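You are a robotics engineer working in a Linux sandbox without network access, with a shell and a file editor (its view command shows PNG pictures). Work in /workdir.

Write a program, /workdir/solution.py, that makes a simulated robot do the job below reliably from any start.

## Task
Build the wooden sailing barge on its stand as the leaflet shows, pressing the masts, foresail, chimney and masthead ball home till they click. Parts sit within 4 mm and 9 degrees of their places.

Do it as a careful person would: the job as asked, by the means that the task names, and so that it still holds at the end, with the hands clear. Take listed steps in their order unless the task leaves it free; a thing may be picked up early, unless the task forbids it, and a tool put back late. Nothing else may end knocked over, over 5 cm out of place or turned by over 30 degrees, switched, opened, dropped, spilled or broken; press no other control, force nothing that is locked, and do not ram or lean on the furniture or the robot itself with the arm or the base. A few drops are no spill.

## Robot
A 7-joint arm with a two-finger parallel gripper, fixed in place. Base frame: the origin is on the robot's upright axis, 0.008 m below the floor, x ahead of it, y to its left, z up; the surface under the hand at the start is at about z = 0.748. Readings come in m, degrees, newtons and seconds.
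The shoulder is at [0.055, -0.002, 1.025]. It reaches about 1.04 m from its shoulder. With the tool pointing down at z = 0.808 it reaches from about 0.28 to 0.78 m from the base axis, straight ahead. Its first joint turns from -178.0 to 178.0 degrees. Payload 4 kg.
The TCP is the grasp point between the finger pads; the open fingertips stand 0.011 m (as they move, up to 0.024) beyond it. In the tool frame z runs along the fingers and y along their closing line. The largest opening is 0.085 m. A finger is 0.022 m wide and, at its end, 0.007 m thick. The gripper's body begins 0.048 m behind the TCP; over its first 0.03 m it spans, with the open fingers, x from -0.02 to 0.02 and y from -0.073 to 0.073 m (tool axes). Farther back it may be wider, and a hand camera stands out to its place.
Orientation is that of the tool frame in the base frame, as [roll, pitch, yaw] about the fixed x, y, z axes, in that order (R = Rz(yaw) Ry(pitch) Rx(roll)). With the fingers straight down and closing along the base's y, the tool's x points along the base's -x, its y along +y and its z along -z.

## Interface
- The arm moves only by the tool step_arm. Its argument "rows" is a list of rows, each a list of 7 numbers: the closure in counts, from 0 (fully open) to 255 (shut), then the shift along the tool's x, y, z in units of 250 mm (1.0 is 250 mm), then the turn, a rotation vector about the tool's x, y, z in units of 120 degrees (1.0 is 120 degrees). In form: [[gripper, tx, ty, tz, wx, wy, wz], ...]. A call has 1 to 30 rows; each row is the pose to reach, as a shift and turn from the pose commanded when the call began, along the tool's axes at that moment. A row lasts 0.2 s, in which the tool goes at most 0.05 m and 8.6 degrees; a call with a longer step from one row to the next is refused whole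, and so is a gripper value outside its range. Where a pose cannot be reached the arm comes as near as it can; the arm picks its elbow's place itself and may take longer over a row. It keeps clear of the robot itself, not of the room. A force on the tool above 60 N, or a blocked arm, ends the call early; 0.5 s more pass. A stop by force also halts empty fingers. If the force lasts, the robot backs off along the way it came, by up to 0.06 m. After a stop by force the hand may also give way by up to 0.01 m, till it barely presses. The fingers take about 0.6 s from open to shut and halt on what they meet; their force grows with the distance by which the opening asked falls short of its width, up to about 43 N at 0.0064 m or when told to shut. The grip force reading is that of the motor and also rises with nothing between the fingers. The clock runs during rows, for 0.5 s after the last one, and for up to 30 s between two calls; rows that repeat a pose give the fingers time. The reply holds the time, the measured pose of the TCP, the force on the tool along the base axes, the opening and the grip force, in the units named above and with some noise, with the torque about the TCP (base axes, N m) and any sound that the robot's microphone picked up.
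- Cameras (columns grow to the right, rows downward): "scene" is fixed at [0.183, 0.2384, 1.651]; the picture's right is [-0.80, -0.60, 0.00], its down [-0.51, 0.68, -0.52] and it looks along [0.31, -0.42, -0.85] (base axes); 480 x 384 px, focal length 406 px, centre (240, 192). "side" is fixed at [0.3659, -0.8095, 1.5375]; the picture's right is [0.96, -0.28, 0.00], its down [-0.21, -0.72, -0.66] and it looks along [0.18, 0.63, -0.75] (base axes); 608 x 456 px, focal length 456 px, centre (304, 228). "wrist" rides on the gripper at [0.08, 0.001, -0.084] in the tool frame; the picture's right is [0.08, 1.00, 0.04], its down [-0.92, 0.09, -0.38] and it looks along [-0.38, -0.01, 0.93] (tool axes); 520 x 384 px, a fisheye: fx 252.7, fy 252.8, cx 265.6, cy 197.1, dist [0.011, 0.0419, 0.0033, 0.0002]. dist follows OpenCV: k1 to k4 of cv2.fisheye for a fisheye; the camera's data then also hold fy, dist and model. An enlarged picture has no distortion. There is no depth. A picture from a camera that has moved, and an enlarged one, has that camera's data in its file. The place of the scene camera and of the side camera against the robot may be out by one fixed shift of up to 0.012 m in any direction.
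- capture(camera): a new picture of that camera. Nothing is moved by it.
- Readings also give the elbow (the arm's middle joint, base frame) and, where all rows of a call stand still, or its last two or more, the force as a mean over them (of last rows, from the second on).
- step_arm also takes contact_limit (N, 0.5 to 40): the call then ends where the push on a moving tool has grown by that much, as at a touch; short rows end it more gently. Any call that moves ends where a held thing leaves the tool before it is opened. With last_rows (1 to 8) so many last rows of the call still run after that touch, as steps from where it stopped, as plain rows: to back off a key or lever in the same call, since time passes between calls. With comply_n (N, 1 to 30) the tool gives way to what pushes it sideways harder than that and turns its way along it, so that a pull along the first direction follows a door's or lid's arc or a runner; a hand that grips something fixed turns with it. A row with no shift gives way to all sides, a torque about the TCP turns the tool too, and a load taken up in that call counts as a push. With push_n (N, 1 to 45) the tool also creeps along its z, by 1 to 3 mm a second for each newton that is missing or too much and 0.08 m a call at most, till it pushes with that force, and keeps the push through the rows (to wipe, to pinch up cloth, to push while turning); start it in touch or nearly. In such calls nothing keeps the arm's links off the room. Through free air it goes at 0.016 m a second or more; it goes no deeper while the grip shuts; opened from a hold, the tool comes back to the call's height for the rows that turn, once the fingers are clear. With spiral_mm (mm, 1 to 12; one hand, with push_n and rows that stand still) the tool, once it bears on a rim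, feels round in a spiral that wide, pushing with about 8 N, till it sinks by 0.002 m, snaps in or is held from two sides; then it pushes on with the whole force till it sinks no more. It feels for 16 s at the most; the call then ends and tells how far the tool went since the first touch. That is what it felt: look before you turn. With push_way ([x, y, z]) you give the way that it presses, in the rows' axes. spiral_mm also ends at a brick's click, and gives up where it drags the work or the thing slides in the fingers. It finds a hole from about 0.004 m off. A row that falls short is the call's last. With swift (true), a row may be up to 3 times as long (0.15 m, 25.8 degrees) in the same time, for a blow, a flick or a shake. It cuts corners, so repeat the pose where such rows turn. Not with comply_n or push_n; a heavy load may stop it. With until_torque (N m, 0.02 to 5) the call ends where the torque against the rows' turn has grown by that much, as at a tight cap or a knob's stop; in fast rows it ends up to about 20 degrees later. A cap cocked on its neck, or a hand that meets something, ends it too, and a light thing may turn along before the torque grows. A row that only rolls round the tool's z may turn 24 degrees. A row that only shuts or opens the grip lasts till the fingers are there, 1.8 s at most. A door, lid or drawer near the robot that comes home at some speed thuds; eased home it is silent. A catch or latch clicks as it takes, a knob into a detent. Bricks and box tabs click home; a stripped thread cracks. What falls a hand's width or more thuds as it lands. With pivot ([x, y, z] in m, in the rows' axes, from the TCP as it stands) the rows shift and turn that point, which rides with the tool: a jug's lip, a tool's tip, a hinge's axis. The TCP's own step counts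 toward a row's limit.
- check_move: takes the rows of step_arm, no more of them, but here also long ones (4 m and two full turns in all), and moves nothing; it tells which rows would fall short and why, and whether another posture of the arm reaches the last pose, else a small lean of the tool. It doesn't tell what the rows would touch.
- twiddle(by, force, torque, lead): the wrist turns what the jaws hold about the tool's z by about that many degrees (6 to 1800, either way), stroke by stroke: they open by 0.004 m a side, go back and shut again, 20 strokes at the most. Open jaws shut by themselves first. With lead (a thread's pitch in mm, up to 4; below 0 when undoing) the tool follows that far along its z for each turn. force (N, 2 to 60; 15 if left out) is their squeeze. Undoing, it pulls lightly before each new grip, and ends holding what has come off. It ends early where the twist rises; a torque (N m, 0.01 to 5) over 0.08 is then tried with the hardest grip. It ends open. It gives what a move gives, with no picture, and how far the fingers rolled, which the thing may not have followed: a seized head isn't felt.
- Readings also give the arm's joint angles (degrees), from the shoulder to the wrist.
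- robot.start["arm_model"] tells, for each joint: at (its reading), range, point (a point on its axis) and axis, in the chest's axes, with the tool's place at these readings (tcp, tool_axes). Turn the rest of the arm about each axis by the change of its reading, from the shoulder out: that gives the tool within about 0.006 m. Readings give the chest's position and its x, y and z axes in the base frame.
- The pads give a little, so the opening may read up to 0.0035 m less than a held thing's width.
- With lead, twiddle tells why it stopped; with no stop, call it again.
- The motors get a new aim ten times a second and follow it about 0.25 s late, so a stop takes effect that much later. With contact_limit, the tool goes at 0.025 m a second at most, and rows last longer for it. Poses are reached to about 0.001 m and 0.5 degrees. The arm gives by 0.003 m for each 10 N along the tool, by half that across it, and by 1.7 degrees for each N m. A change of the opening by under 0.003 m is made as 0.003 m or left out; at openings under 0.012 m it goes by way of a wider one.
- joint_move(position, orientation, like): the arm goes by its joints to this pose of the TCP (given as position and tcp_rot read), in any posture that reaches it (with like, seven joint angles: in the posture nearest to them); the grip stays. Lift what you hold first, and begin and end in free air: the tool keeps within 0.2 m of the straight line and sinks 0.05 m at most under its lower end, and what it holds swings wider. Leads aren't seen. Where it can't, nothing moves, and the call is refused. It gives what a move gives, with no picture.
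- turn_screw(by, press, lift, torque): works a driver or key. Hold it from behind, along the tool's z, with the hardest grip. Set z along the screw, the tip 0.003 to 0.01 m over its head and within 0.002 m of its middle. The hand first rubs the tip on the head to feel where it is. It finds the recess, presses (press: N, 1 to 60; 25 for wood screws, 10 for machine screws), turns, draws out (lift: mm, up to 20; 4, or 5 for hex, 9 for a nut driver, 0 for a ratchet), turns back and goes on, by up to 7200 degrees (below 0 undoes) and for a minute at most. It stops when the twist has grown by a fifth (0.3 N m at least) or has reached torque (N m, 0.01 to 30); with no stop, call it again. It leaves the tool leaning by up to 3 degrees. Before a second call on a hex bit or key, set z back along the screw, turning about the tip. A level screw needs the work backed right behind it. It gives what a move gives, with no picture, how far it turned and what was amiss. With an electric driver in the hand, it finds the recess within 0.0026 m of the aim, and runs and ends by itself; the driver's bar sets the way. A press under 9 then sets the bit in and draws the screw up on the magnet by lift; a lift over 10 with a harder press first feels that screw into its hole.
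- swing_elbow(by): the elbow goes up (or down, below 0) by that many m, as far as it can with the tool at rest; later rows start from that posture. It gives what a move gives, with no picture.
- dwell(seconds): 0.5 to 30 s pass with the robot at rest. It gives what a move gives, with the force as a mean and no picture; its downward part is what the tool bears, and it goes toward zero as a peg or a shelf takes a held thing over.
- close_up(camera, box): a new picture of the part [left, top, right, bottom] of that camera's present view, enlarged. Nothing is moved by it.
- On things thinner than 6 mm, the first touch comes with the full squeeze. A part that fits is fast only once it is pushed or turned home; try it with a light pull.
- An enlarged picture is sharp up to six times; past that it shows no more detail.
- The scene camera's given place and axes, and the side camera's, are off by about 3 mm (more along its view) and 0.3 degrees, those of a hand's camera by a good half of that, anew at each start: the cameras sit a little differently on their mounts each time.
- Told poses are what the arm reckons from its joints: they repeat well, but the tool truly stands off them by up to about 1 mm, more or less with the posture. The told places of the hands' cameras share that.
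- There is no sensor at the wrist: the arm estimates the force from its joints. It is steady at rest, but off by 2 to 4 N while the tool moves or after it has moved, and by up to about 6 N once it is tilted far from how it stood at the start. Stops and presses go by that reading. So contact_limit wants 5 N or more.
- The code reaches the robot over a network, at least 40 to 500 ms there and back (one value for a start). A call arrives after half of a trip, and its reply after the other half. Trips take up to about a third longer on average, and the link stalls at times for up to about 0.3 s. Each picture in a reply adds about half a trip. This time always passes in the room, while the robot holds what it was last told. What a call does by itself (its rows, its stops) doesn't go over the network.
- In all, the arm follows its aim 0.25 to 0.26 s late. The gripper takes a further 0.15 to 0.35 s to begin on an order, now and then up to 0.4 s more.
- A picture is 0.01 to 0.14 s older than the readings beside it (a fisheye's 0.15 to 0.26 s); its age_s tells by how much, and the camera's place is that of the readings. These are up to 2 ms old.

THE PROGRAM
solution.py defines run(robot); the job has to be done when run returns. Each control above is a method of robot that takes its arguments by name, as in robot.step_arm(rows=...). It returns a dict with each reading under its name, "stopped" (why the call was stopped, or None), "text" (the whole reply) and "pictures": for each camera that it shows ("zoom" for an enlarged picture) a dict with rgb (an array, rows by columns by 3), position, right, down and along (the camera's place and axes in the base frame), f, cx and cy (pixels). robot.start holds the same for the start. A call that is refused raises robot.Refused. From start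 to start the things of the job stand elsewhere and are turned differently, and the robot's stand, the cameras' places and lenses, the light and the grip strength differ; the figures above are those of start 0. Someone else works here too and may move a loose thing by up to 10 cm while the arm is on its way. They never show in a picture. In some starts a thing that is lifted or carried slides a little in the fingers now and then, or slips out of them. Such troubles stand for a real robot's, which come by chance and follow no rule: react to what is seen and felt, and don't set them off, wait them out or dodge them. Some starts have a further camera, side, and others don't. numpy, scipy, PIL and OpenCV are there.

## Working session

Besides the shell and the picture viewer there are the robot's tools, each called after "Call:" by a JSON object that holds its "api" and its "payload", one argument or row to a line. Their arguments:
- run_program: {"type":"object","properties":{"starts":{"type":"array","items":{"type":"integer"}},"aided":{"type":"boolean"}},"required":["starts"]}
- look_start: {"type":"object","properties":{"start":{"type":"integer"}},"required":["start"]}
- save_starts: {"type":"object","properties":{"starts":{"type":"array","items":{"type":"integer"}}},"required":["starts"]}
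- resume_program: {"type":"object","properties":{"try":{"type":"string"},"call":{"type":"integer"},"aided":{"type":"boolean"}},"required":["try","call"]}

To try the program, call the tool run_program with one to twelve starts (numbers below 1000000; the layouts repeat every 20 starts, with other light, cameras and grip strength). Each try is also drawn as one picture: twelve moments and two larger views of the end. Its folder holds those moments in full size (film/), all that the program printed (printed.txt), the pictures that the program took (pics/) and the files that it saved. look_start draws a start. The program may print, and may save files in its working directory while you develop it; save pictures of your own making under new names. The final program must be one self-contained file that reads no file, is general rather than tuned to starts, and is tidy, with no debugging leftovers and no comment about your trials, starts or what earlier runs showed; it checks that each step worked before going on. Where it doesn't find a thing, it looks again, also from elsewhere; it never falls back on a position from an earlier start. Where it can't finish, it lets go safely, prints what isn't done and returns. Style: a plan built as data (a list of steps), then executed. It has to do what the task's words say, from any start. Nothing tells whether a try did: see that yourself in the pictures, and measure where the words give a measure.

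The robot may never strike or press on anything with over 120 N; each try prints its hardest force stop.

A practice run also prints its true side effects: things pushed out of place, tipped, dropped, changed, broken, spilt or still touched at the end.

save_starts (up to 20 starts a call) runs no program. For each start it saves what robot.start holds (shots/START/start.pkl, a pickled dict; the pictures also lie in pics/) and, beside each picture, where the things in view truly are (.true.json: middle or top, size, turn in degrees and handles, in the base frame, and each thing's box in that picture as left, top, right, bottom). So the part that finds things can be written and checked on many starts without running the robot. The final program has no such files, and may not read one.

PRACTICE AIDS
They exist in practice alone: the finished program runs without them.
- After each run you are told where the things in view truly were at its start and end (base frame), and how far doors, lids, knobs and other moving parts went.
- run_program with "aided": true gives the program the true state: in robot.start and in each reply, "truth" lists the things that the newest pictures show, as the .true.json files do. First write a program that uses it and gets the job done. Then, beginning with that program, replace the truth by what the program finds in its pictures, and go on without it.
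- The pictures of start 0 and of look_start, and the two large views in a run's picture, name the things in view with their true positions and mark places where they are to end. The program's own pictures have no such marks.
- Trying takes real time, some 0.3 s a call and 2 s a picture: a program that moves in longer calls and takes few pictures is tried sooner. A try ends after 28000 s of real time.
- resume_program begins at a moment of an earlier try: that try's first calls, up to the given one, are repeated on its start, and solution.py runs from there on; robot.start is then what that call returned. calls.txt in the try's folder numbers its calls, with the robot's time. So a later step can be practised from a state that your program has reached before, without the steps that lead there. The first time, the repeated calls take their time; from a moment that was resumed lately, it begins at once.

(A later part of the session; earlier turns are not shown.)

```bash
cd /workdir && cat src/j_build.py
```

```text
# ---------------------------------------------------------------- finding loose parts

TILES = [(x * way, y) for y, way in ((50, 1), (-130, -1), (-310, 1)) for x in (345, 115, -115, -345)]


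def search(hand, places, slope=0.0):
    """Looks down on one place after another, till every part is accounted for."""
    bench, axes = hand.bench, hand.bench.board.pose[:3, :3]
    names, known = bench.missing(), bench.things()
    readings, views, found = [], [], []
    for place in places:
        square_on = hand.polar(pose(place, axes @ turn(Z, 90) @ DOWNWARD))[5]
        try:
            wide = hand.look(place, 150, 370, axes @ (slope, 0, -1), square_on)
        except Trouble:
            continue
        for blob in find_blobs(bench, wide, known + [part for part in found if part.score > SURE]):
            view = hand.zoom(blob.middle, max(60.0, blob.radius + 25))
            chart = EdgeChart(view, 2.0 * view.zoom_at(blob.middle))
            for close in find_blobs(bench, view, known):
                if np.linalg.norm(close.middle - blob.middle) < max(blob.radius, close.radius):
                    readings += explain(bench, chart, close, sorted(set(names)), known, [view] + views)
        views.append(wide)
        found = choose_readings(readings, names)
        if sum(part.score > SURE for part in found) == len(names):
            break
    bench.parts += found
    LOG('search', *['%s %.2f %s %d %s;' % (p.name[:9], p.score, bench.local(p.middle()).round(), angle(p.pose[:3, 2], Z), TRUTH(p)) for p in found], 'missing', bench.missing())  # DEV


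def survey(hand):
    """Looks afresh for all the parts that lie on the table."""
    bench = hand.bench
    bench.parts = [part for part in bench.parts if part.seated or upheld(bench, part)]
    search(hand, bench.at(at_height(TILES, WATER)))


def search_boat(hand, step, x):
    """Looks from two sides at a stretch of the boat, for a step's part that has dropped onto its seat or the deck."""
    bench, name = hand.bench, step.part
    shape, hull, blockers = bench.shapes[name], bench.hull.pose, bench.blockers()
    place = apply(hull, (x, 0, 10))
    views = [hand.look(place, 70 + shape.radius, 300, hull[:3, :3] @ sight, 0) for sight in ((-0.25, 0, -1), (0.25, 0.3, -1))]
    for view, twin in itertools.product(views, bench.boat()):
        if twin.name == name:
            view.paint(view.covered, [twin.cloud()])
    charts = [EdgeChart(view, 2.0 * view.zoom_at(place)) for view in views]
    turns = [turn(Z, yaw) @ rest for rest in rest_turns(name) for yaw in np.arange(0, yaw_span(name, rest), 15)]
    trials, shifts = [], level_shifts(26, 2)
    for R, along, across, level in itertools.product(turns, (-30, 30), (-24, 24), (0, 7, 15)):
        lying = pose((x + along, across, level - ((shape.corners - shape.middle) @ R[2]).min()), R) @ pose(-shape.middle)
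        trials.append(best_shift(charts, shape, hull @ lying, shifts))
    readings = []
    for T in [bench.seat(step)] + [T for _, T in sorted(trials, key=lambda trial: -trial[0])[:25]]:
        T = fit_pose(shape, T, views, trust(8, 15), (4.0, 3.0, 2.0, 1.2, 0.8), blockers=blockers)
        sunk = sum(other.contains(apply(inverse(at) @ T, shape.cloud), -1).mean() for other, at in blockers)
        readings.append(Thing(name, shape, T, agreement(shape, T, views, blockers) - sunk))
    best = max(readings, key=lambda part: part.score)  # DEV
    LOG('search boat', x, name, best.score, apply(inverse(hull), best.middle()), best.pose[2, :3]); SHOW('boat', views, best)  # DEV
    bench.parts += choose_readings([part for part in readings if part.score > 0.6], [name])


def locate(hand, step):
    """A loose part for a step; if none is known, the table and the boat are searched again, also from other sides."""
    bench, name = hand.bench, step.part
    for offset, slope in (((0, 0), 0), ((60, -60), 0.4), ((-60, 40), -0.4)):
        if not bench.loose(name):
            places = [bench.last_loss, *bench.at(at_height(np.add(TILES, offset), WATER))]
            search(hand, sorted(places, key=lambda place: np.linalg.norm(place - bench.last_loss)), slope)
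        for x in sorted((-110, 0, 110), key=lambda x: abs(x - bench.local(bench.last_loss)[0])):
            if not bench.loose(name):
                search_boat(hand, step, x + offset[0] / 3)
    if not bench.loose(name):
        raise Lost("it is not to be found")
    return max(bench.loose(name), key=lambda part: (upheld(bench, part), part.score))


def upheld(bench, part):
    """Whether a part is on the boat or in a holder, rather than lying on the board or the table."""
    return bench.height(part.cloud()).min() > 6 or (part.name in HOLDERS and part.pose[2, 2] > 0.97)


def fit_upheld(bench, part, chart, views):
    """Readings of a part that is in a holder or on the boat; a mast most likely stands on its holder's bottom."""
    shape, blockers = part.shape, bench.blockers(part)
    starts = [(part.pose, 0.7, 0.0), (best_shift([chart], shape, part.pose, np.arange(-14, 15)[:, None] * Z, 200)[1], 3.0, 0.04)]
    if part.name in HOLDERS and part.pose[2, 3] < bench.water + 20:
        starts = [(shifted(part.pose, (bench.water - part.pose[2, 3]) * Z), 0.15, 0.0), (starts[1][0], 3.0, 0.12)]
    for start, play, doubt in starts:
        for T in (start, best_shift([chart], shape, start, level_shifts(24, 1.5), 200)[1]):
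            T = fit_pose(shape, T, views, trust((3, 3, play), 3), (5.0, 3.0, 1.5, 0.8), pivot=np.zeros(3), blockers=blockers)
            yield Thing(part.name, shape, T, agreement(shape, T, views, blockers) - doubt)


def recognise(bench, part, views):
    """Fits a loose part afresh to close pictures; it may turn out to lie otherwise than was thought."""
    chart = EdgeChart(views[0], 2.0 * views[0].zoom_at(part.middle()))
    readings = list(fit_upheld(bench, part, chart, views)) if upheld(bench, part) else []
    if all(reading.score < LIKELY for reading in readings):
        readings.append(fit_lying(bench, part.name, part.pose, views, bench.blockers(part)))
        for blob in find_blobs(bench, views[0], bench.things(part)):
            if np.linalg.norm(blob.middle - part.middle()) < blob.radius + 25:
                readings += explain(bench, chart, blob, [part.name], bench.things(part), views, 0)
    best = max(readings, key=lambda reading: reading.score)
    LOG('recognise', part.name, len(views), 'score', best.score, 'moved', best.middle() - part.middle(), 'axis %.1f' % angle(best.pose[:3, 2], part.pose[:3, 2]), 'up', best.pose[2, :3], 'other', max([0.] + [r.score for r in readings if angle(r.pose[:3, 2], best.pose[:3, 2]) > 20]), 'vs truth', TRUTH(best))  # DEV
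    SHOW('recognise', views, best)  # DEV
    if best.score < LIKELY:
        bench.forget(part)
        raise Trouble("it is no longer where it was")
    part.pose, part.score = best.pose, best.score
    holder = bench.holders.get(part.name)
    if holder is not None and apart(part.pose, holder)[0] < 30 and part.pose[2, 2] > 0.99:
        holder[:2, 3] = part.pose[:2, 3]


# ---------------------------------------------------------------- taking and putting down

def approach(hand, part, seat, later):
    """Looks at a part from two sides and ends with the hand just short of it; returns the move to make."""
    half = min(part.shape.radius + 18, 85)
    hand.set_fingers(FULL_OPENING)
    bore, outward = part.pose[:3, 2] * (X + Y), unit((part.middle() - hand.shoulder) * (X + Y))
    slope = 0.5 * outward if np.linalg.norm(bore) < 0.8 else 0.7 * bore * np.sign(bore @ outward)
    aside = hand.look(part.middle(), half, 150 + half, slope - Z)
    recognise(hand.bench, part, [aside])
    move, _ = plan_move(hand, part, seat, later=later)
    for _ in range(3):
        hand.travel(move.start @ move.grasp @ pose((0, 0, -STANDOFF)))
        recognise(hand.bench, part, [hand.zoom(part.middle(), half), aside])
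        move, _ = plan_move(hand, part, seat, move.start @ move.grasp, later)
        shift, swing = apart(move.start @ move.grasp @ pose((0, 0, -STANDOFF)), hand.aim)
        if shift < 15 and swing < 20:
            return move
    hand.travel(move.start @ move.grasp @ pose((0, 0, -STANDOFF)))
    return move


def touch_top(hand, part, frame):
    """Sets the shut fingertips on a part, along an upright frame in it; returns the tool's height that fits."""
    move = cheapest([Reach(hand, part, part.pose[None], pushes_of(part.shape, frame))])
    if move is None:
        raise Trouble("there is no room for the fingers over it")
    tool = shifted(part.pose @ move.grasp, -PUSH_GAP * Z)
    LOG('push', move.cost, hand.polar(tool).round(), apply(move.grasp, (0, 0, fingertip(0))).round(), move.grasp[:3, 0].round(1))  # DEV
    jaws, obstacles = np.array([[(-20, 20), (-50, 50), (-50, fingertip(0))]]), hand.bench.obstacles()
    clear = hand.aim
    while gap(clear, jaws, obstacles) < 8:
        clear = clear @ pose((0, 0, -5))
    hand.travel(clear)
    hand.set_fingers(0)
    hand.travel(shifted(tool, 3 * HOVER * Z))
    hand.touch_down(shifted(tool, -2 * Z), 8.0)
    return tool[2, 3]


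def draw_out(hand, part):
    """Draws a lying part some way towards open ground, with the fingertips on its top."""
    bench, cloud = hand.bench, part.cloud()
    obstacles = bench.obstacles(part)
    obstacles = obstacles[obstacles[:, 2] > cloud[:, 2].min() + 4]
    walls, shadows = cKDTree(obstacles * (1, 1, 0.3)), cKDTree(obstacles[:, :2])

    def promise(way):
        open_ground = [min(shadows.query(cloud[:, :2] + far * way[:2])[0].min(), 60) for far in range(15, 121, 15)]
        unblocked = np.cumprod([walls.query((cloud + far * way) * (1, 1, 0.3))[0].min() > 3 for far in range(15, 121, 15)])
        return unblocked @ np.add(open_ground, 15) - abs(np.linalg.norm((part.middle() + DRAW * way - hand.shoulder)[:2]) - 500) / 2

    way = max((turn(Z, yaw) @ X for yaw in range(0, 360, 15)), key=promise)
    top = cloud[(cloud[:, 2] - 0.5 * np.linalg.norm(cloud[:, :2] - cloud[:, :2].mean(0), axis=1)).argmax()]
    length = min(DRAW, 15 + part.shape.radius)
    hand.press([6], touch_top(hand, part, inverse(part.pose) @ pose(top)) - 5)
    origin = hand.tool
    hand.move(shifted(hand.aim, length * way), 4, contact_limit=10)
    part.pose = shifted(part.pose, 0.85 * (hand.tool - origin)[:3, 3] * (X + Y))
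    hand.move(shifted(hand.aim, LIFT * Z), 8)


def close_on(hand, move):
    """Goes the last bit of the way to a move's grasp and shuts the fingers."""
    tool = move.start @ move.grasp
    hand.set_fingers(move.opening)
    hand.move(tool @ pose((0, 0, -30)))
    if not hand.touch_down(tool, 2.0):
        hand.move(tool @ pose((0, 0, -STANDOFF)))
        raise Trouble("the fingers met something on their way")
    hand.set_fingers(0)
    if abs(hand.opening + 0.4 - move.width) > min(3.0, 0.6 * move.width):
        let_go(hand, move.opening)
        raise Trouble("the fingers did not close on it squarely")


def take(hand, part, seat, later=None):
    try:
        move = approach(hand, part, seat, later)
    except Cramped:
        if not (upheld(hand.bench, part) and (part.name in HOLDERS or apart(part.pose, seat)[0] < 25)):
            draw_out(hand, part)
        raise
    LOG('take', part.name, 'cost', move.cost, 'width', move.width, 'opening', move.opening, 'polar', hand.polar(move.start @ move.grasp).round(), 'put', hand.polar(move.goal @ move.grasp).round(), 'axis', move.grasp[:3, 1].round(1), 'tip', apply(move.grasp, (0, 0, fingertip(move.width))).round())  # DEV
    close_on(hand, move)
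    hold = inverse(hand.tool) @ move.start
    pinch = apply(hold @ move.grasp, (0, 0, fingertip(move.width) - 6))
    hold = turned_about(hold, pinch, turn_onto(hold[:3, :3] @ move.grasp[:3, 1], Y))
    hand.held, hand.width = part, move.width
    hand.hold = hand.taken = shifted(hold, -pinch[1] * Y)
    hand.move(shifted(hand.aim, max(LIFT, KIT[part.name].lead + HOVER) * Z), 12)
    check_hold(hand, hand.zoom(part.middle(), min(part.shape.radius + 12, 70)))


def check_hold(hand, view):
    """Measures how the part sits in the fingers, where it may have slid."""
    part, axes, pinch = hand.held, hand.tool[:3, :3], hand.pinch()
    shape, before = part.shape, hand.tool @ hand.taken
    views = [view] if hand.scene_mount is None else [view, hand.watch(part.middle(), shape.radius + 45)]
    pivot, blockers = apply(inverse(before), pinch), hand.bench.blockers(part)
    sway = 40 / max(shape.radius, 20)
    firm = trust((0.7, 0.4, 0.7), (0.5, sway, 0.5), axes) + trust((99, 99, 0.1), 99, turn_onto(Z, pinch - view.eye))
    fits = [fit_pose(shape, before, views, firm, reaches, pivot=pivot, blockers=blockers) for reaches in ((1, 0.6), (2.5, 1.2, 0.6))]
    score, T = max(((edge_support(shape, T, views, blockers), T) for T in fits), key=lambda fit: fit[0])
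    first = [round(edge_support(shape, T, [v], blockers), 2) for v in views], [len(getattr(match_edges(shape, T, v, 0.6, 300, blockers), 'miss', ())) for v in views]  # DEV
    if score < 0.8:
        charts = [EdgeChart(view, 1.2 * view.zoom_at(pinch)) for view in views]
        slides = np.array(list(itertools.product(np.arange(-8, 9), [0], np.arange(-4, 13)))) @ axes.T
        trials = [best_shift(charts, shape, turned_about(before, pinch, turn(axes[:, 1], swing)), slides)
                  for swing in np.arange(-42, 43, 3 * sway)]
        score += 0.04
        for _, rough in sorted(trials, key=lambda trial: -trial[0])[:5] + [(score, T)]:
            fit = fit_pose(shape, rough, views, trust((5, 0.5, 5), (0.7, 15, 0.7), axes), (2.0, 1.5, 1.0, 0.6),
                           anchor=before, pivot=pivot, blockers=blockers)
            support = edge_support(shape, fit, views, blockers) - apart(fit, before)[1] / 400
            if support > score:
                score, T, hand.taken = support, fit, inverse(hand.tool) @ fit
    LOG('hold', part.name, *first, score, 'slid', (apply(T, pivot) - pinch) @ axes, 'turned', turn_vector(T[:3, :3] @ before[:3, :3].T) @ axes, 'vs truth', TRUTH(Thing(part.name, shape, T)))  # DEV
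    SHOW('hold', views, Thing(part.name, shape, T, score))  # DEV
    if edge_support(shape, T, [view], blockers) < 0.35:
        raise Trouble("it does not sit in the fingers as it should")
    part.pose, hand.hold = T, inverse(hand.tool) @ T


def let_go(hand, opening):
    hand.held = None
    hand.set_fingers(opening)
    hand.move(hand.aim @ pose((0, 0, -STANDOFF)), 15)


def insert(hand, goal, feel, rise=0.0):
    """Slides the held part down to a seat, feeling round for the way in if asked; lifts it again if it is not in."""
    part, tool = hand.held, goal @ inverse(hand.hold)
    lead = KIT[part.name].lead - rise
    enough = goal[2, 3] + min(0.55 * lead, 6.0)
    hand.clicked = False
    hand.move(shifted(tool, -1.5 * Z), 3.0, contact_limit=6)
    if not hand.clicked and (part.pose - goal)[2, 3] > 4:
        hand.touch_down(shifted(tool, -1.5 * Z), 4.0)
        if feel and not hand.clicked and part.pose[2, 3] > enough:
            hand.press([9], tool[2, 3], spiral_mm=3)
            hand.touch_down(shifted(hand.aim, ((tool - hand.aim)[2, 3] - 1.5) * Z), 4.0)
        if part.name in HOLDERS and part.pose[2, 3] < enough:
            check_hold(hand, hand.zoom(part.middle(), 70))
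    LOG('insert', hand.held.name, 'off', (hand.tool - tool)[:3, 3])  # DEV
    if hand.clicked or part.pose[2, 3] < enough:
        return True
    hand.move(shifted(hand.aim, max(lead + 2 * HOVER - (part.pose - goal)[2, 3], HOVER) * Z), 8)
    return False


def put_down(hand, move):
    tool = move.goal @ inverse(hand.hold)
    hand.travel(shifted(tool, (LIFT + HOVER) * Z))
    if hand.held.name in HOLDERS and move.goal[2, 2] > 0.99:
        check_hold(hand, hand.zoom(hand.held.middle(), 70))
        hand.travel(shifted(move.goal, (LIFT + HOVER) * Z) @ inverse(hand.hold))
        if not insert(hand, move.goal, True, shortfall(hand.bench, hand.held.name, move.goal)):
            raise Trouble("it does not go into its holder")
    else:
        hand.touch_down(shifted(tool, -2 * Z), 3.5)
    let_go(hand, move.release)


def free_hand(hand):
    """Puts down whatever is still held: in its holder, on a face that it can rest on, or else just as it hangs."""
    part = hand.held
    if not part:
        return
    for stops in (stopovers(hand, part), lying_poses(hand, part, [part.pose[:3, :3]])):
        move = hand.held and cheapest([Reach(hand, part, np.concatenate([alike(part.name, T) for T in stops]))])
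        if move:
            with contextlib.suppress(Trouble):
                put_down(hand, move)
    if hand.held:
        raise Lost("it cannot be put down")


# ---------------------------------------------------------------- seating

PRESSES = (11, 15, 20, 25, 31, 38, 45, 45, 45)


def track_boat(hand, step, view):
    """Shifts the boat to where a picture shows a step's host; tells whether it does show near its last place."""
    bench = hand.bench
    host, place, axes = bench.host(step), np.multiply(step.place, bench.scale), bench.hull.pose[:3, :3]
    prior = trust((2, 1, 0.03), (0.03, 0.03, 0.15) if host is bench.hull else 0.5, axes)
    blockers = bench.blockers(host, bench.board)
    fits = []
    for slide in (0, -2.5, 2.5):
        T = fit_pose(host.shape, shifted(host.pose, slide * axes[:, 0]), [view], prior, (2.0, 1.2, 0.6), host.pose, place,
                     2000, blockers)
        fits.append((edge_support(host.shape, T, [view], blockers) - 0.03 * abs(slide), T))
    support, T = max(fits, key=lambda fit: fit[0])
    shift = (apply(T, place) - apply(host.pose, place)) * (X + Y)
    LOG('host', host.name, np.array([f[0] for f in fits]), shift, 'boat', bench.local(bench.hull.pose[:3, 3] + shift))  # DEV
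    if support < 0.55:
        return False
    for thing in bench.boat():
        thing.pose = shifted(thing.pose, shift)
    return True


def line_up(hand, step, variant):
    """Brings the held part just over its seat, by sight."""
    bench, part = hand.bench, hand.held
    above = pose((0, 0, KIT[step.part].lead * bench.scale + HOVER)) @ variant

    def picture():
        return hand.zoom(part.pose[:3, 3] - HOVER * Z, np.clip(part.shape.radius + 15, 38, 58))

    for looked_round in (False, True):
        hand.travel(shifted(bench.seat(step) @ above, 2 * HOVER * Z) @ inverse(hand.hold))
        view = picture()
        if track_boat(hand, step, view) or looked_round:
            break
        find_boat_again(hand)
    for _ in range(4):
        check_hold(hand, view)
        LOG('line_up', part.pose[:3, 3] - (bench.seat(step) @ above)[:3, 3], apart(bench.seat(step) @ above, part.pose)[1])  # DEV
        if max(apart(bench.seat(step) @ above, part.pose)) < 1.5:
            return
        hand.move(bench.seat(step) @ above @ inverse(hand.hold), contact_limit=8)
        view = picture()
        track_boat(hand, step, view)


def sits(hand, part, step, variant):
    """Whether a part shows on its seat; in doubt it is looked at from a second side."""
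    bench, shape = hand.bench, part.shape
    half = min(shape.radius + 25, 85)
    views = [hand.zoom(part.middle(), half)]
    while True:
        if not track_boat(hand, step, views[-1]) and len(views) == 1:
            find_boat_again(hand)
        seat, blockers = bench.seat(step) @ variant, bench.blockers(part)
        prior = trust((0.3, 0.3, 3) if len(views) == 1 else 3, 3)
        fits = [fit_pose(shape, T, views, prior, reaches, anchor=seat, pivot=np.zeros(3), blockers=blockers)
                for T, reaches in ((seat, (1.2, 0.8)), (part.pose, (3, 1.5, 0.8)), (shifted(seat, 5 * Z), (3, 1.5, 0.8)))]
        part.pose = max(fits, key=lambda T: agreement(shape, T, views, blockers) - apart(T, seat)[0] / 100)
        part.score = agreement(shape, part.pose, views, blockers)
        shift, swing = apart(part.pose, seat)
        LOG('inspect', part.name, len(views), part.score, (inverse(seat) @ part.pose)[:3, 3], turn_vector((inverse(seat) @ part.pose)[:3, :3]))  # DEV
        SHOW('inspect', views[::-1], part)  # DEV
        if part.score > LIKELY and shift < 2.5 + 3 * step.clicks and swing < 7:
            part.pose = seat
            return True
        if len(views) > 1:
            return False
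        aslant = np.sign((views[0].eye - part.middle()) @ bench.hull.pose[:3, 0]) * 0.4
        views.append(hand.look(part.middle(), half, 150 + half, bench.hull.pose[:3, :3] @ (aslant, 0.9, -1)))


def grip_in_place(hand, part):
    """Shuts the fingers on a part that is on the boat, by preference over the stand; returns the move."""
    reach = Reach(hand, part, alike(part.name, part.pose), grasps_of(part.name, hand.bench.scale))
    reach.costs += np.maximum(abs(hand.bench.local(reach.tools[..., :3, 3])[..., 0]) - STAND, 0) / 8
    move = cheapest([reach])
    if move is None:
        raise Trouble("there is no room to grasp it")
    LOG('regrip', part.name, move.cost, hand.polar(move.start @ move.grasp).round(), 'tip', apply(move.grasp, (0, 0, fingertip(move.width))).round())  # DEV
    hand.travel(move.start @ move.grasp @ pose((0, 0, -STANDOFF)))
    close_on(hand, move)
    return move


def urge(hand, part, gripping, rocking):
    """One more try at pressing a part home, in a new grip or with the fingertips on its top."""
    foot = part.pose if rocking else None
    if gripping:
        move = grip_in_place(hand, part)
        hand.press(PRESSES, hand.tool[2, 3] - 9, foot)
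        let_go(hand, move.opening)
    else:
        hand.press(PRESSES, touch_top(hand, part, np.eye(4)) - 5, foot)
        hand.move(shifted(hand.aim, 4 * HOVER * Z), 8)
    hand.set_fingers(FULL_OPENING)


def make_fast(hand, part, step, variant):
    """Checks that a part that has been let go is on its seat, and presses it ever harder if it has yet to click."""
    tries = [(False, False), (True, True), (False, True), (True, True), (False, True)]
    while True:
        if not sits(hand, part, step, variant) and not hand.clicked:
            raise Trouble("it did not stay on its seat")
        if hand.clicked or not step.clicks:
            return
        if not tries:
            raise Trouble("it does not click home")
        urge(hand, part, *tries.pop(0))


def straighten(hand, mast, step):
    """Pressing can shift the hull on its stand: takes it by a mast that is home, and shifts it back."""
    bench = hand.bench

    def astray():
        return (mast.pose[:3, 3] - bench.at(step.place)) * (X + Y)

    for _ in range(2):
        LOG('astray', astray())  # DEV
        if np.linalg.norm(astray()) < 2.5:
            return
        move = grip_in_place(hand, mast)
        hand.move(shifted(hand.aim, -astray()), 1.5, contact_limit=15)
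        let_go(hand, move.opening)
        hand.set_fingers(FULL_OPENING)
        find_boat_again(hand)


# ---------------------------------------------------------------- working through the plan

def in_the_way(later, part, step):
    """Whether a loose part lies where the growing boat would cover it or shut it in."""
    bench = later.bench
    x, y, _ = bench.local(part.cloud()).T
    if upheld(bench, part) or y.max() < -130:
        return False
    if ((x > -225) & (x < 185) & (y > -62)).any():
        return True
    try:
        return plan_move(later, part, bench.seat(step))[0].cost > 8
    except Trouble:
        return True


def set_aside(hand, step):
    """Takes a step's part out of the boat's way, if it lies there."""
    later = copy.copy(hand)
    later.bench = hand.bench.foreseen(step)
    part = next((part for part in hand.bench.loose(step.part) if in_the_way(later, part, step)), None)
    if part:
        take(hand, part, hand.bench.seat(step), later)
        put_down(hand, plan_move(hand, part, hand.bench.seat(step), later=later)[0])
    return True


def fit_part(hand, step):
    """One go at a step; tells whether the part is seated, rather than put down for a new grasp."""
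    bench, part = hand.bench, locate(hand, step)
    take(hand, part, bench.seat(step))
    for feel in (False, False, True):
        move, final = plan_move(hand, part, bench.seat(step))
        if not final:
            put_down(hand, move)
            return False
        offset = inverse(bench.seat(step)) @ move.goal
        variant = pose(rotation=offset[:3, :3])
        line_up(hand, step, variant)
        if insert(hand, bench.seat(step) @ offset, feel, offset[2, 3]):
            break
    else:
        raise Trouble("it does not go onto its seat")
    if step.clicks and not hand.clicked:
        on_axis = np.linalg.norm((hand.pinch() - part.pose[:3, 3])[:2]) < 10
        hand.press(PRESSES if on_axis else PRESSES[:1], (bench.seat(step) @ variant @ inverse(hand.hold))[2, 3] - 3)
    let_go(hand, move.release)
    hand.set_fingers(FULL_OPENING)
    make_fast(hand, part, step, variant)
    part.pose, part.seated, hand.clicked = bench.seat(step) @ variant, True, False
    if part.name in HOLDERS:
        with contextlib.suppress(Trouble, hand.robot.Refused):
            straighten(hand, part, step)
    return True


def carry_out(hand, action, step):
    """Repeats an action till it has worked, with a fresh look at the table when it keeps failing."""
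    failures = 0
    for _ in range(12):
        try:
            free_hand(hand)
            if failures % 3 == 2:
                failures += 1
                survey(hand)
            if action(hand, step):
                return
        except Lost:
            raise
        except (Trouble, hand.robot.Refused) as trouble:
            LOG('TROUBLE', step.part, trouble); print('TROUBLE', step.part, trouble)  # DEV
            failures += 1
            if failures > 8:
                raise Lost(trouble) from trouble
    raise Lost("no grasp leads to its seat")


def run(robot):
    hand, to_do = Hand(robot), list(PLAN)
    try:
        find_hull(hand)
        measure_scene_camera(hand)
        DEVINIT(hand)  # DEV
        survey(hand)
        for step in PLAN:
            with contextlib.suppress(Lost):
                carry_out(hand, set_aside, step)
        while to_do:
            LOG('STEP', to_do[0].part)  # DEV
            carry_out(hand, fit_part, to_do[0])
            to_do.pop(0)
        print("The barge is built.")
    except (Trouble, robot.Refused) as trouble:
        print("Stopped at the %s: %s." % (to_do[0].part, trouble))
        print("Not done: %s." % ", ".join(step.part for step in to_do))
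    if hand.bench:
        with contextlib.suppress(Trouble, robot.Refused):
            free_hand(hand)
            hand.travel(hand.rest())
```

```bash
cd /workdir && cat src/e_bench.py src/g_grasp.py
```

```text
# ---------------------------------------------------------------- what stands on the table

class Thing:
    def __init__(self, name, shape, T, score=0.0):
        self.name, self.shape, self.pose, self.score = name, shape, T, score
        self.seated = False

    def middle(self):
        return apply(self.pose, self.shape.middle)

    def cloud(self):
        return apply(self.pose, self.shape.cloud)


def gap(frame, boxes, points, limit=15.0):
    """The least distance from boxes, given in a frame, to a cloud of points; negative where they cut in."""
    local = apply(inverse(frame), points)
    local = local[((local > boxes[..., 0].min(0) - limit) & (local < boxes[..., 1].max(0) + limit)).all(1)]
    beyond = np.maximum(boxes[:, None, :, 0] - local, local - boxes[:, None, :, 1])
    worst = beyond.max(2)
    near = worst < limit
    return (np.linalg.norm(np.maximum(beyond[near], 0), axis=1) + np.minimum(worst[near], 0)).min(initial=limit)


class Bench:
    """The hull with its board, and the parts whose places are known."""

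    def __init__(self, T, scale):
        self.scale = scale
        self.hull = Thing("hull", Shape(hull_pieces(), scale), T)
        self.board = Thing("board", Shape(board_pieces(), scale, 3.0), T)
        self.shapes = {name: Shape(design.pieces, scale) for name, design in KIT.items()}
        self.parts = []
        self.holders = {name: T @ pose(np.multiply((x, y, WATER), scale)) for name, (x, y, _) in HOLDERS.items()}
        self.last_loss = self.at((0, -130, WATER))
        self.table, self.water = self.at((0, 0, TABLE))[2], self.at((0, 0, WATER))[2]
        self.leaflet = self.at([(x, 140 + 0.3 * h, TABLE + h) for x in range(-230, 265, 12) for h in range(0, 305, 12)])

    def at(self, points):
        return apply(self.board.pose, np.multiply(points, self.scale))

    def local(self, points):
        return apply(inverse(self.board.pose), points) / self.scale

    def off_board(self, points):
        """How far points lie outside the board's outline; negative inside."""
        x, y, _ = np.moveaxis(self.local(points), -1, 0)
        return np.max([BOARD[0] - x, x - BOARD[1], BOARD[2] - y, y - BOARD[3]], 0)

    def height(self, points):
        """How high points are above the board or the table under them."""
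        return points[..., 2] - np.where(self.off_board(points) < 0, self.water, self.table)

    def things(self, *without):
        return [thing for thing in [self.hull, self.board] + self.parts if thing not in without]

    def blockers(self, *without):
        return [(thing.shape, thing.pose) for thing in self.things(*without)]

    def obstacles(self, *without):
        fixtures = [self.leaflet, apply(self.board.pose, self.board.shape.dots)]
        return np.concatenate(fixtures + [thing.cloud() for thing in self.things(self.board, *without)])

    def room(self, frame, boxes, points):
        return min(gap(frame, boxes, points), self.height(apply(frame, box_corners(boxes))).min())

    def expect_masts(self):
        """Till they have been seen, the masts are taken to stand in the board's holders."""
        self.parts += [Thing(name, self.shapes[name], T) for name, T in self.holders.items()]

    def loose(self, name):
        return [part for part in self.parts if part.name == name and not part.seated]

    def missing(self):
        return list((Counter(step.part for step in PLAN) - Counter(part.name for part in self.parts)).elements())

    def forget(self, part):
        self.parts.remove(part)
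        self.last_loss = np.r_[part.middle()[:2], self.water]

    def boat(self):
        return [self.hull] + [part for part in self.parts if part.seated]

    def host(self, step):
        return next((thing for thing in self.boat() if thing.name == step.host), None)

    def seat(self, step):
        """Where a step's part belongs: on its host, or where that host is going to be."""
        host = self.host(step)
        base = host.pose if host else self.seat(next(earlier for earlier in PLAN if earlier.part == step.host))
        return base @ pose(np.multiply(step.place, self.scale))

    def foreseen(self, step):
        """The bench as it will be when a step's turn has come."""
        later = copy.copy(self)
        built = [Thing(earlier.part, self.shapes[earlier.part], self.seat(earlier)) for earlier in PLAN[:PLAN.index(step)]]
        later.parts = built + [part for part in self.parts if all(part.name != other.name for other in built)]
        return later


def is_water(rgb):
    hue, saturation, _ = np.moveaxis(cv2.cvtColor(np.float32(rgb) / 255, cv2.COLOR_RGB2HSV), -1, 0)
    return (hue > 150) & (hue < 220) & (saturation > 0.15)


def find_board(view, level):
    """The rough pose of the hull, from the printed water round it, and how well that water shows."""
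    cell, count = 6.0, 75
    xs, ys = np.arange(-200, 1500, cell), np.arange(-1100, 1100, cell)
    ground = np.stack([*np.meshgrid(xs, ys), np.full((len(ys), len(xs)), level)], -1)
    pixels = view.project(ground)
    seen = np.float32(view.shows(pixels) * np.where(view.pick(is_water(view.smooth), pixels), 1, -0.5))
    patch = np.stack(np.meshgrid(*[np.arange(-count, count + 1) * cell] * 2), -1)
    best = (0.0, None)
    for yaw in range(0, 360, 2):
        x, y = np.moveaxis(patch @ turn(Z, yaw)[:2, :2], -1, 0)
        outside = np.max([BOARD[0] - x, x - BOARD[1], BOARD[2] - y, y - BOARD[3]], 0) + 10
        pattern = np.float32(np.select([(abs(x) < 150) & (abs(y) < 50), outside < 0, outside < 40], [-1, 1, -1]))
        _, score, _, (column, row) = cv2.minMaxLoc(cv2.matchTemplate(seen, pattern / abs(pattern).sum(), cv2.TM_CCORR))
        if score > best[0]:
            best = score, pose(ground[row + count, column + count] - WATER * Z, turn(Z, yaw))
    return best


def level_shifts(reach, stride):
    steps = np.arange(-reach, reach + 0.1, stride)
    return np.array(list(itertools.product(steps, steps, [0])))


def place_level(shape, T, view, rises=(0,), blockers=()):
    """Tries a large, level thing near a rough pose; returns how well its edges fit the picture, and where."""
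    chart, shifts = EdgeChart(view, 3.0 * view.zoom_at(T[:3, 3])), level_shifts(45, 3)
    trials = [best_shift([chart], shape, pose(T[:3, 3] + rise * Z, turn(Z, yaw) @ T[:3, :3]), shifts, 250)
              for yaw in range(-6, 7) for rise in rises]
    prior = trust((50, 50, 0.03 + np.ptp(rises)), (0.03, 0.03, 10))
    fits = [fit_pose(shape, T, [view], prior, (6, 3, 1.5), most=800, blockers=blockers)
            for _, T in sorted(trials, key=lambda trial: -trial[0])[:4]]
    return max(((edge_support(shape, T, [view], blockers), T) for T in fits), key=lambda fit: fit[0])


def measure_hull(views, T, scale, mount):
    """Fits the hull's pose, the kit's size and the hand camera's true seat to pictures from several sides."""
    camera = apply(inverse(views[0].tool), views[0].told[:3, 3])
    spread = np.r_[[50] * 3, np.radians([0.03, 0.03, 10]), 0.04, [2.0] * 3, np.radians([0.2] * 3), [0.4] * 3 * len(views)]
    slips = np.zeros((len(views), 3))
    for reaches in ((8, 4, 2, 1), (3, 1.5, 0.8)):
        shape = Shape(hull_pieces(), scale)
        alone = [fit_pose(shape, T, [view], trust(10, 0.5), reaches, most=1500) for view in views]
        matches = [match_edges(shape, fit, view, 0.6, 2000) if edge_support(shape, fit, [view]) > 0.45 else None
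                   for fit, view in zip(alone, views)]
        size = scale
        for _ in range(3):
            known = np.r_[[0] * 6, scale - 1, apply(mount, camera) - camera, np.radians(turn_vector(mount[:3, :3])), slips.ravel()]
            matrix, pull = np.diag(spread ** -2.0), known / spread ** 2
            for k, (view, match) in enumerate(zip(views, matches)):
                if match is not None:
                    points, error, slope = edge_errors(shape, pose(T[:3, 3] + slips[k], T[:3, :3] * scale / size), view, match)
                    weight = edge_weights(match, match.miss, 1.5) * min(0.3, 100 / len(error))
                    lever, axes = points - T[:3, 3], view.tool[:3, :3]
                    rows = np.c_[slope, np.cross(lever, slope), (lever * slope).sum(1), -slope @ axes,
                                 -np.cross(points - view.eye, slope) @ axes, np.kron(np.eye(len(views))[k], slope)]
                    matrix += rows.T * weight @ rows
                    pull += rows.T @ (weight * error)
            step = -np.linalg.solve(matrix, pull)
            T = pose(T[:3, 3] + step[:3], cv2.Rodrigues(step[3:6])[0] @ T[:3, :3])
            scale *= 1 + step[6]
            mount = shifted(turned_about(mount, apply(mount, camera), cv2.Rodrigues(step[10:13])[0]), step[7:10])
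            slips += step[13:].reshape(-1, 3)
            for view in views:
                view.remount(mount)
    return T, scale, mount


# ---------------------------------------------------------------- choosing grasps

STANDOFF, LIFT, HOVER, DRAW, PUSH_GAP = 45.0, 32.0, 6.0, 55.0, 2.5
REGRASP_COST = 2.5
ASIDES, DEPTHS = np.arange(-15, 15.1, 1.0), np.arange(-3, 10.1, 1.3)

Grasps = namedtuple("Grasps", "tools widths costs")
Move = namedtuple("Move", "cost grasp width start opening goal release")


def pad_places(face, cloud, width):
    """For offsets of the fingertips across and along the tool: the share of a face that they cover, if they fit."""
    shares = np.einsum("an,dn->ad", np.clip((11 - abs(face[:, 0] - ASIDES[:, None])) / 3, 0, 1),
                       np.clip((DEPTHS[:, None] - face[:, 2]) / 3, 0, 1)) / len(face)
    for (_, half), (y0, y1), (_, end) in finger_boxes(width + 5):
        x, _, z = cloud[(cloud[:, 1] > y0 - 1.5) & (cloud[:, 1] < y1 + 1.5)].T
        beside = abs(x - ASIDES[:, None]) < half + 1.2
        behind = z - DEPTHS[:, None] < end - fingertip(width) + 1.2
        shares[beside @ behind.T] = 0
    return shares


@functools.lru_cache(maxsize=None)
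def grasps_of(name, scale):
    """Tool poses in a part's frame; one costs more the less of its grip's faces the pads cover."""
    cloud, found = Shape(KIT[name].pieces, scale).cloud, []
    for axis, box, cost in KIT[name].grips:
        across = np.abs(axis).argmax()
        frame, box = turn_onto(np.eye(3)[across], axis), np.reshape(box, (3, 2)) * scale
        centre, width = frame @ box.mean(1), np.ptp(box[across])
        face = np.array(list(itertools.product(*np.linspace(*box.T, 15, axis=1)))) @ frame.T - centre
        face, area = face[abs(face @ axis) < 0.01], np.ptp(box, axis=1).prod() / width
        for swing in [90] if KIT[name].turns == ROUND and across == 2 else np.arange(0, 360, 7.5):
            ahead = turn(axis, swing) @ frame[:, across - 1]
            rotation = np.c_[np.cross(axis, ahead), axis, ahead]
            covered = area * pad_places(face @ rotation, (cloud - centre) @ rotation, width)
            costs = (3.5 * ramp(covered / min(area, 140), 1, 0.18) + 0.4 * (1 - covered / min(area, 240)).clip(0)
                     + ASIDES[:, None] ** 2 / 200 + cost)
            choices = {(costs[:, d].argmin(), d) for d in range(len(DEPTHS))}
            choices |= {((costs[:, d] + 9 * (side * ASIDES < 7)).argmin(), d) for side in (-1, 1) for d in range(1, len(DEPTHS), 3)}
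            for up in [rest[2] for rest in rest_turns(name) if abs(rest[2] @ axis) < 0.2 < -rest[2] @ ahead]:
                x, y, z = up @ rotation
                over_top = ASIDES[:, None] * x + DEPTHS * z - 11 * abs(x) - (width / 2 + 8) * abs(y) - ((cloud - centre) @ up).min()
                choices |= {divmod((costs + 99 * (over_top < room)).argmin(), len(DEPTHS)) for room in (1.5, 2.2)}
            for (a, d), flip in itertools.product(choices, (0, 180) if KIT[name].turns == 1 else (0,)):
                tool = pose(centre + rotation @ (ASIDES[a], 0, DEPTHS[d] - fingertip(width)), rotation @ turn(Z, flip))
                found += [(tool, width, costs[a, d])] if np.isfinite(costs[a, d]) else []
    return Grasps(*map(np.array, zip(*found)))


def pushes_of(shape, frame=np.eye(4)):
    """Tool poses in a part's frame with the shut fingertips just over its top, where another frame's z leaves it."""
    corners, skin = apply(inverse(frame), shape.corners), apply(inverse(frame), shape.skin)
    post = np.concatenate([corners[np.hypot(*corners[:, :2].T) < 9], skin[np.hypot(*skin[:, :2].T) < 4]])
    found = []
    for yaw, lean, ahead in itertools.product(range(0, 360, 15), range(-30, 31, 10), range(0, 12, 2)):
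        rotation = turn(Z, yaw) @ turn(Y, lean) @ DOWNWARD
        height = (((post - ahead * X) @ rotation[:, 2]).min() - PUSH_GAP) / rotation[2, 2]
        tool = pose((ahead, 0, height) - fingertip(0) * rotation[:, 2], rotation)
        overhang = (abs(apply(inverse(tool), post[:, 2].max() * Z)[:2]) - (11, 7)).max()
        if overhang < -0.9 and gap(tool, finger_boxes(0), skin) > PUSH_GAP - 0.1:
            found.append((frame @ tool, 0.0, ramp(overhang, -5, 0) + (ahead + abs(lean)) / 20))
    return Grasps(*map(np.array, zip(*found)))


class Reach:
    """What each grasp costs with a part at each of some poses; the room for the hand is checked on demand.

    Without grasps, that of the held part is meant; it gets the slack that was kept in reserve when it was chosen.
    """

    def __init__(self, hand, part, poses, grasps=None, extra=0.0):
        self.hand, self.part, self.poses = hand, part, poses
        self.grasps = grasps or Grasps(inverse(hand.hold)[None], np.array([hand.width]), np.zeros(1))
        self.slack = 0.0 if grasps else SLACK
        points = hand.bench.obstacles(part)
        away = np.linalg.norm(points - apply(poses[0], part.shape.middle), axis=1)
        self.close = points[away < part.shape.radius + 90]
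        self.points = np.concatenate([self.close, thinned(points[away < part.shape.radius + 420], 9.0)])
        self.tools = poses[:, None] @ self.grasps.tools
        slant = angle(self.tools[..., :3, 2], -Z)
        self.costs = np.where(slant > 100, np.inf, (slant / 55) ** 2) + np.reshape(extra, (-1, 1))
        for width in np.unique(self.grasps.widths):
            columns, corners = self.grasps.widths == width, box_corners(hand.boxes(width)).reshape(-1, 3)
            corners = corners[ConvexHull(corners).vertices]
            lowest = (self.tools[:, columns, 2, :3] @ corners.T).min(-1) + self.tools[:, columns, 2, 3]
            self.costs[:, columns] += np.where(lowest < hand.bench.table - self.slack, np.inf, 0)
        tools = self.tools[np.isfinite(self.costs)]
        passing = [tools, tools @ pose((0, 0, -STANDOFF)), pose((0, 0, KIT[part.name].lead + 3 * HOVER)) @ tools]
        wrists = (False, True) if part.name in HOLDERS and part.pose[2, 2] < 0.7 < poses[0, 2, 2] or hand.cocked else (False,)
        self.costs[np.isfinite(self.costs)] += np.min([hand.strain(np.array(passing), self.slack, cocked).mean(0)
                                                       + COCKING_COST * cocked for cocked in wrists], 0)
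        self.openings = {}

    def settle(self, column):
        """Checks the cheapest pose for a grasp; tells whether it had been checked before."""
        row = self.costs[:, column].argmin()
        if (row, column) in self.openings:
            return True
        hand, bench, own = self.hand, self.hand.bench, self.part.shape.cloud
        tool, grasp, width = self.tools[row, column], self.grasps.tools[column], self.grasps.widths[column]
        sweep, spare = np.array([(0, 0), (0, 0), (-STANDOFF, 0)]), self.slack / 4
        shut = bench.room(tool, hand.body + sweep, self.points) - 3
        if shut < -11:
            self.costs[row, abs(self.grasps.tools[:, :3, :3] - grasp[:3, :3]).max((1, 2)) < 0.01] = np.inf
            return False
        shut = min(shut, bench.room(tool, finger_boxes(width), self.close), gap(grasp, hand.body + sweep, own))
        options = [(np.inf, 0.0)]
        for play in (6.0, 3.0) if shut + spare >= 1 else ():
            boxes = finger_boxes(width + 2 * play) + sweep
            room = min(shut, bench.room(tool, boxes, self.close))
            if gap(grasp, boxes, own) + spare > 1:
                options.append((2 * ramp(room + spare, 3.5, 1.0) + (6 - play) / 10, width + 2 * play))
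                if room >= min(shut, 3.5):
                    break
        cost, self.openings[row, column] = min(options)
        self.costs[row, column] += cost
        return False

    def choice(self, column):
        row = self.costs[:, column].argmin()
        return self.poses[row], self.openings[row, column]


def cheapest(ends, limit=np.inf):
    """The cheapest move with one grasp that suits both of its ends, or None if none is under the limit."""
    grasps = ends[0].grasps
    total = grasps.costs + sum(end.costs.min(0) for end in ends)
    while total.min() < limit:
        k = total.argmin()
        settled = all(end.settle(k) for end in ends[::-1])
        total[k] = grasps.costs[k] + sum(end.costs[:, k].min() for end in ends)
        if settled and total[k] == total.min() < limit:
            return Move(total[k], grasps.tools[k], grasps.widths[k], *ends[0].choice(k), *ends[-1].choice(k))
    return None


def lying_poses(hand, part, rests):
    """Poses of a part, in each of some rotations and yaws, on a free spot that the arm reaches easily."""
    bench = hand.bench
    spots = bench.at(list(itertools.product(range(-280, 281, 14), range(-330, -110, 14), [WATER])))
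    free = np.minimum(cKDTree(bench.obstacles(part)[:, :2]).query(spots[:, :2])[0], part.shape.radius + 45)
    merit = (free - abs(np.linalg.norm((spots - hand.shoulder)[:, :2], axis=1) - 490) / 8
             - np.linalg.norm(spots - part.middle(), axis=1) / 25 + 8 * (bench.off_board(spots) < 0)
             - np.maximum(bench.local(spots)[:, 1] + 125 + part.shape.radius, 0) / 3)
    poses = [pose(spots[merit.argmax()], turn(Z, yaw) @ rest) @ pose(-part.shape.middle)
             for rest in rests for yaw in np.arange(0, yaw_span(part.name, rest), 45)]
    return np.array([shifted(T, -bench.height(apply(T, part.shape.corners)).min() * Z) for T in poses])


def shortfall(bench, name, T):
    """How far an upright mast stands above the bottom of its holder or socket."""
    return min(abs(T[2, 3] - floor) for floor in (bench.water, bench.hull.pose[2, 3])) if name in HOLDERS and T[2, 2] > 0.7 else 0.0


def stopovers(hand, part, seats=()):
    """Where a part can wait for a new grasp: a mast part way in its holder or, if it has fallen, also in its socket."""
    if part.name not in HOLDERS:
        return lying_poses(hand, part, rest_turns(part.name))
    fallen = part.pose[2, 2] < 0.7
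    others, sail = cKDTree(hand.bench.obstacles(part)), part.shape.cloud[part.shape.cloud[:, 0] < -15]
    stops = [T @ pose(rise * Z, turn(Z, yaw)) for T in (hand.bench.holders[part.name], *seats[:int(fallen)])
             for rise in ((0, 6, 10) if fallen or hand.held else (0,)) for yaw in (0, 90, 180, 270)]
    stops = [T for T in stops if others.query(apply(T, sail))[0].min() > 6]
    return np.array([*stops, *lying_poses(hand, part, rest_turns(part.name)[:2])] if fallen else stops)


def tipping_reach(hand, part, grasps):
    """Poses in which to let go of a part, so that it tips onto another face."""
    up = part.pose[2, :3]
    poses, costs = [], []
    for rest, slant in itertools.product(rest_turns(part.name), (0, 14, 28)):
        if angle(rest[2], up) > 2 * slant + 20:
            poses.append(lying_poses(hand, part, [rest @ turn(np.cross(up, rest[2]), slant)]))
            costs += [angle(rest[2], Z) / 15 + slant / 10] * len(poses[-1])
    return Reach(hand, part, np.concatenate(poses), grasps, costs) if poses else None


def seating_reach(hand, part, seat, grasps):
    drops = KIT[part.name].drops
    poses = np.concatenate([alike(part.name, shifted(seat, drop * Z)) for drop in drops])
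    return Reach(hand, part, poses, grasps, np.repeat(drops, KIT[part.name].turns) / 10)


def plan_move(hand, part, seat, near=None, later=None):
    """The next move towards a seat, and whether it ends there rather than at a stopover for a new grasp.

    Grasps like the tool pose near are preferred. With later, the hand at the bench as it is going to be,
    the part goes to a stopover that will suit then.
    """
    grasps = grasps_of(part.name, hand.bench.scale)
    first, start = (None, []) if hand.held else (grasps, [Reach(hand, part, alike(part.name, part.pose), grasps)])
    if near is not None:
        start[0].costs += np.minimum(sum(angle(start[0].tools[..., :3, k], near[:3, k]) for k in (0, 2)) / 80, 0.6)
    direct = None if later else cheapest(start + [seating_reach(hand, part, seat, first)])
    if direct and direct.cost < REGRASP_COST + 2:
        return direct, True
    stops = stopovers(hand, part, [seat])
    takes = [Reach(later or hand, part, alike(part.name, T), grasps) for T in stops]
    onward, to_go = seating_reach(later or hand, part, seat, grasps), np.full(len(stops), np.inf)
    stops = np.concatenate([again.poses for again in takes])
    drops = np.array([shortfall(hand.bench, part.name, T) for T in stops])
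    for _ in range(3):
        for k, again in enumerate(takes):
            move = cheapest([again, onward], min(onward.costs.min() + 10, to_go[k]))
            to_go[k] = min(to_go[k], move.cost + REGRASP_COST if move else np.inf)
        extra = np.repeat(to_go, KIT[part.name].turns) + drops / 6
        move = cheapest(start + [Reach(hand, part, stops, first, extra)], direct.cost if direct else np.inf)
        if move or direct:
            return move or direct, not move
        onward = Reach(later or hand, part, stops, grasps, extra)
    tipping = part.name not in HOLDERS and tipping_reach(hand, part, first)
    move = tipping and cheapest(start + [tipping])
    if not move:
        raise Cramped("there is no room to grasp it")
    return move, False
```

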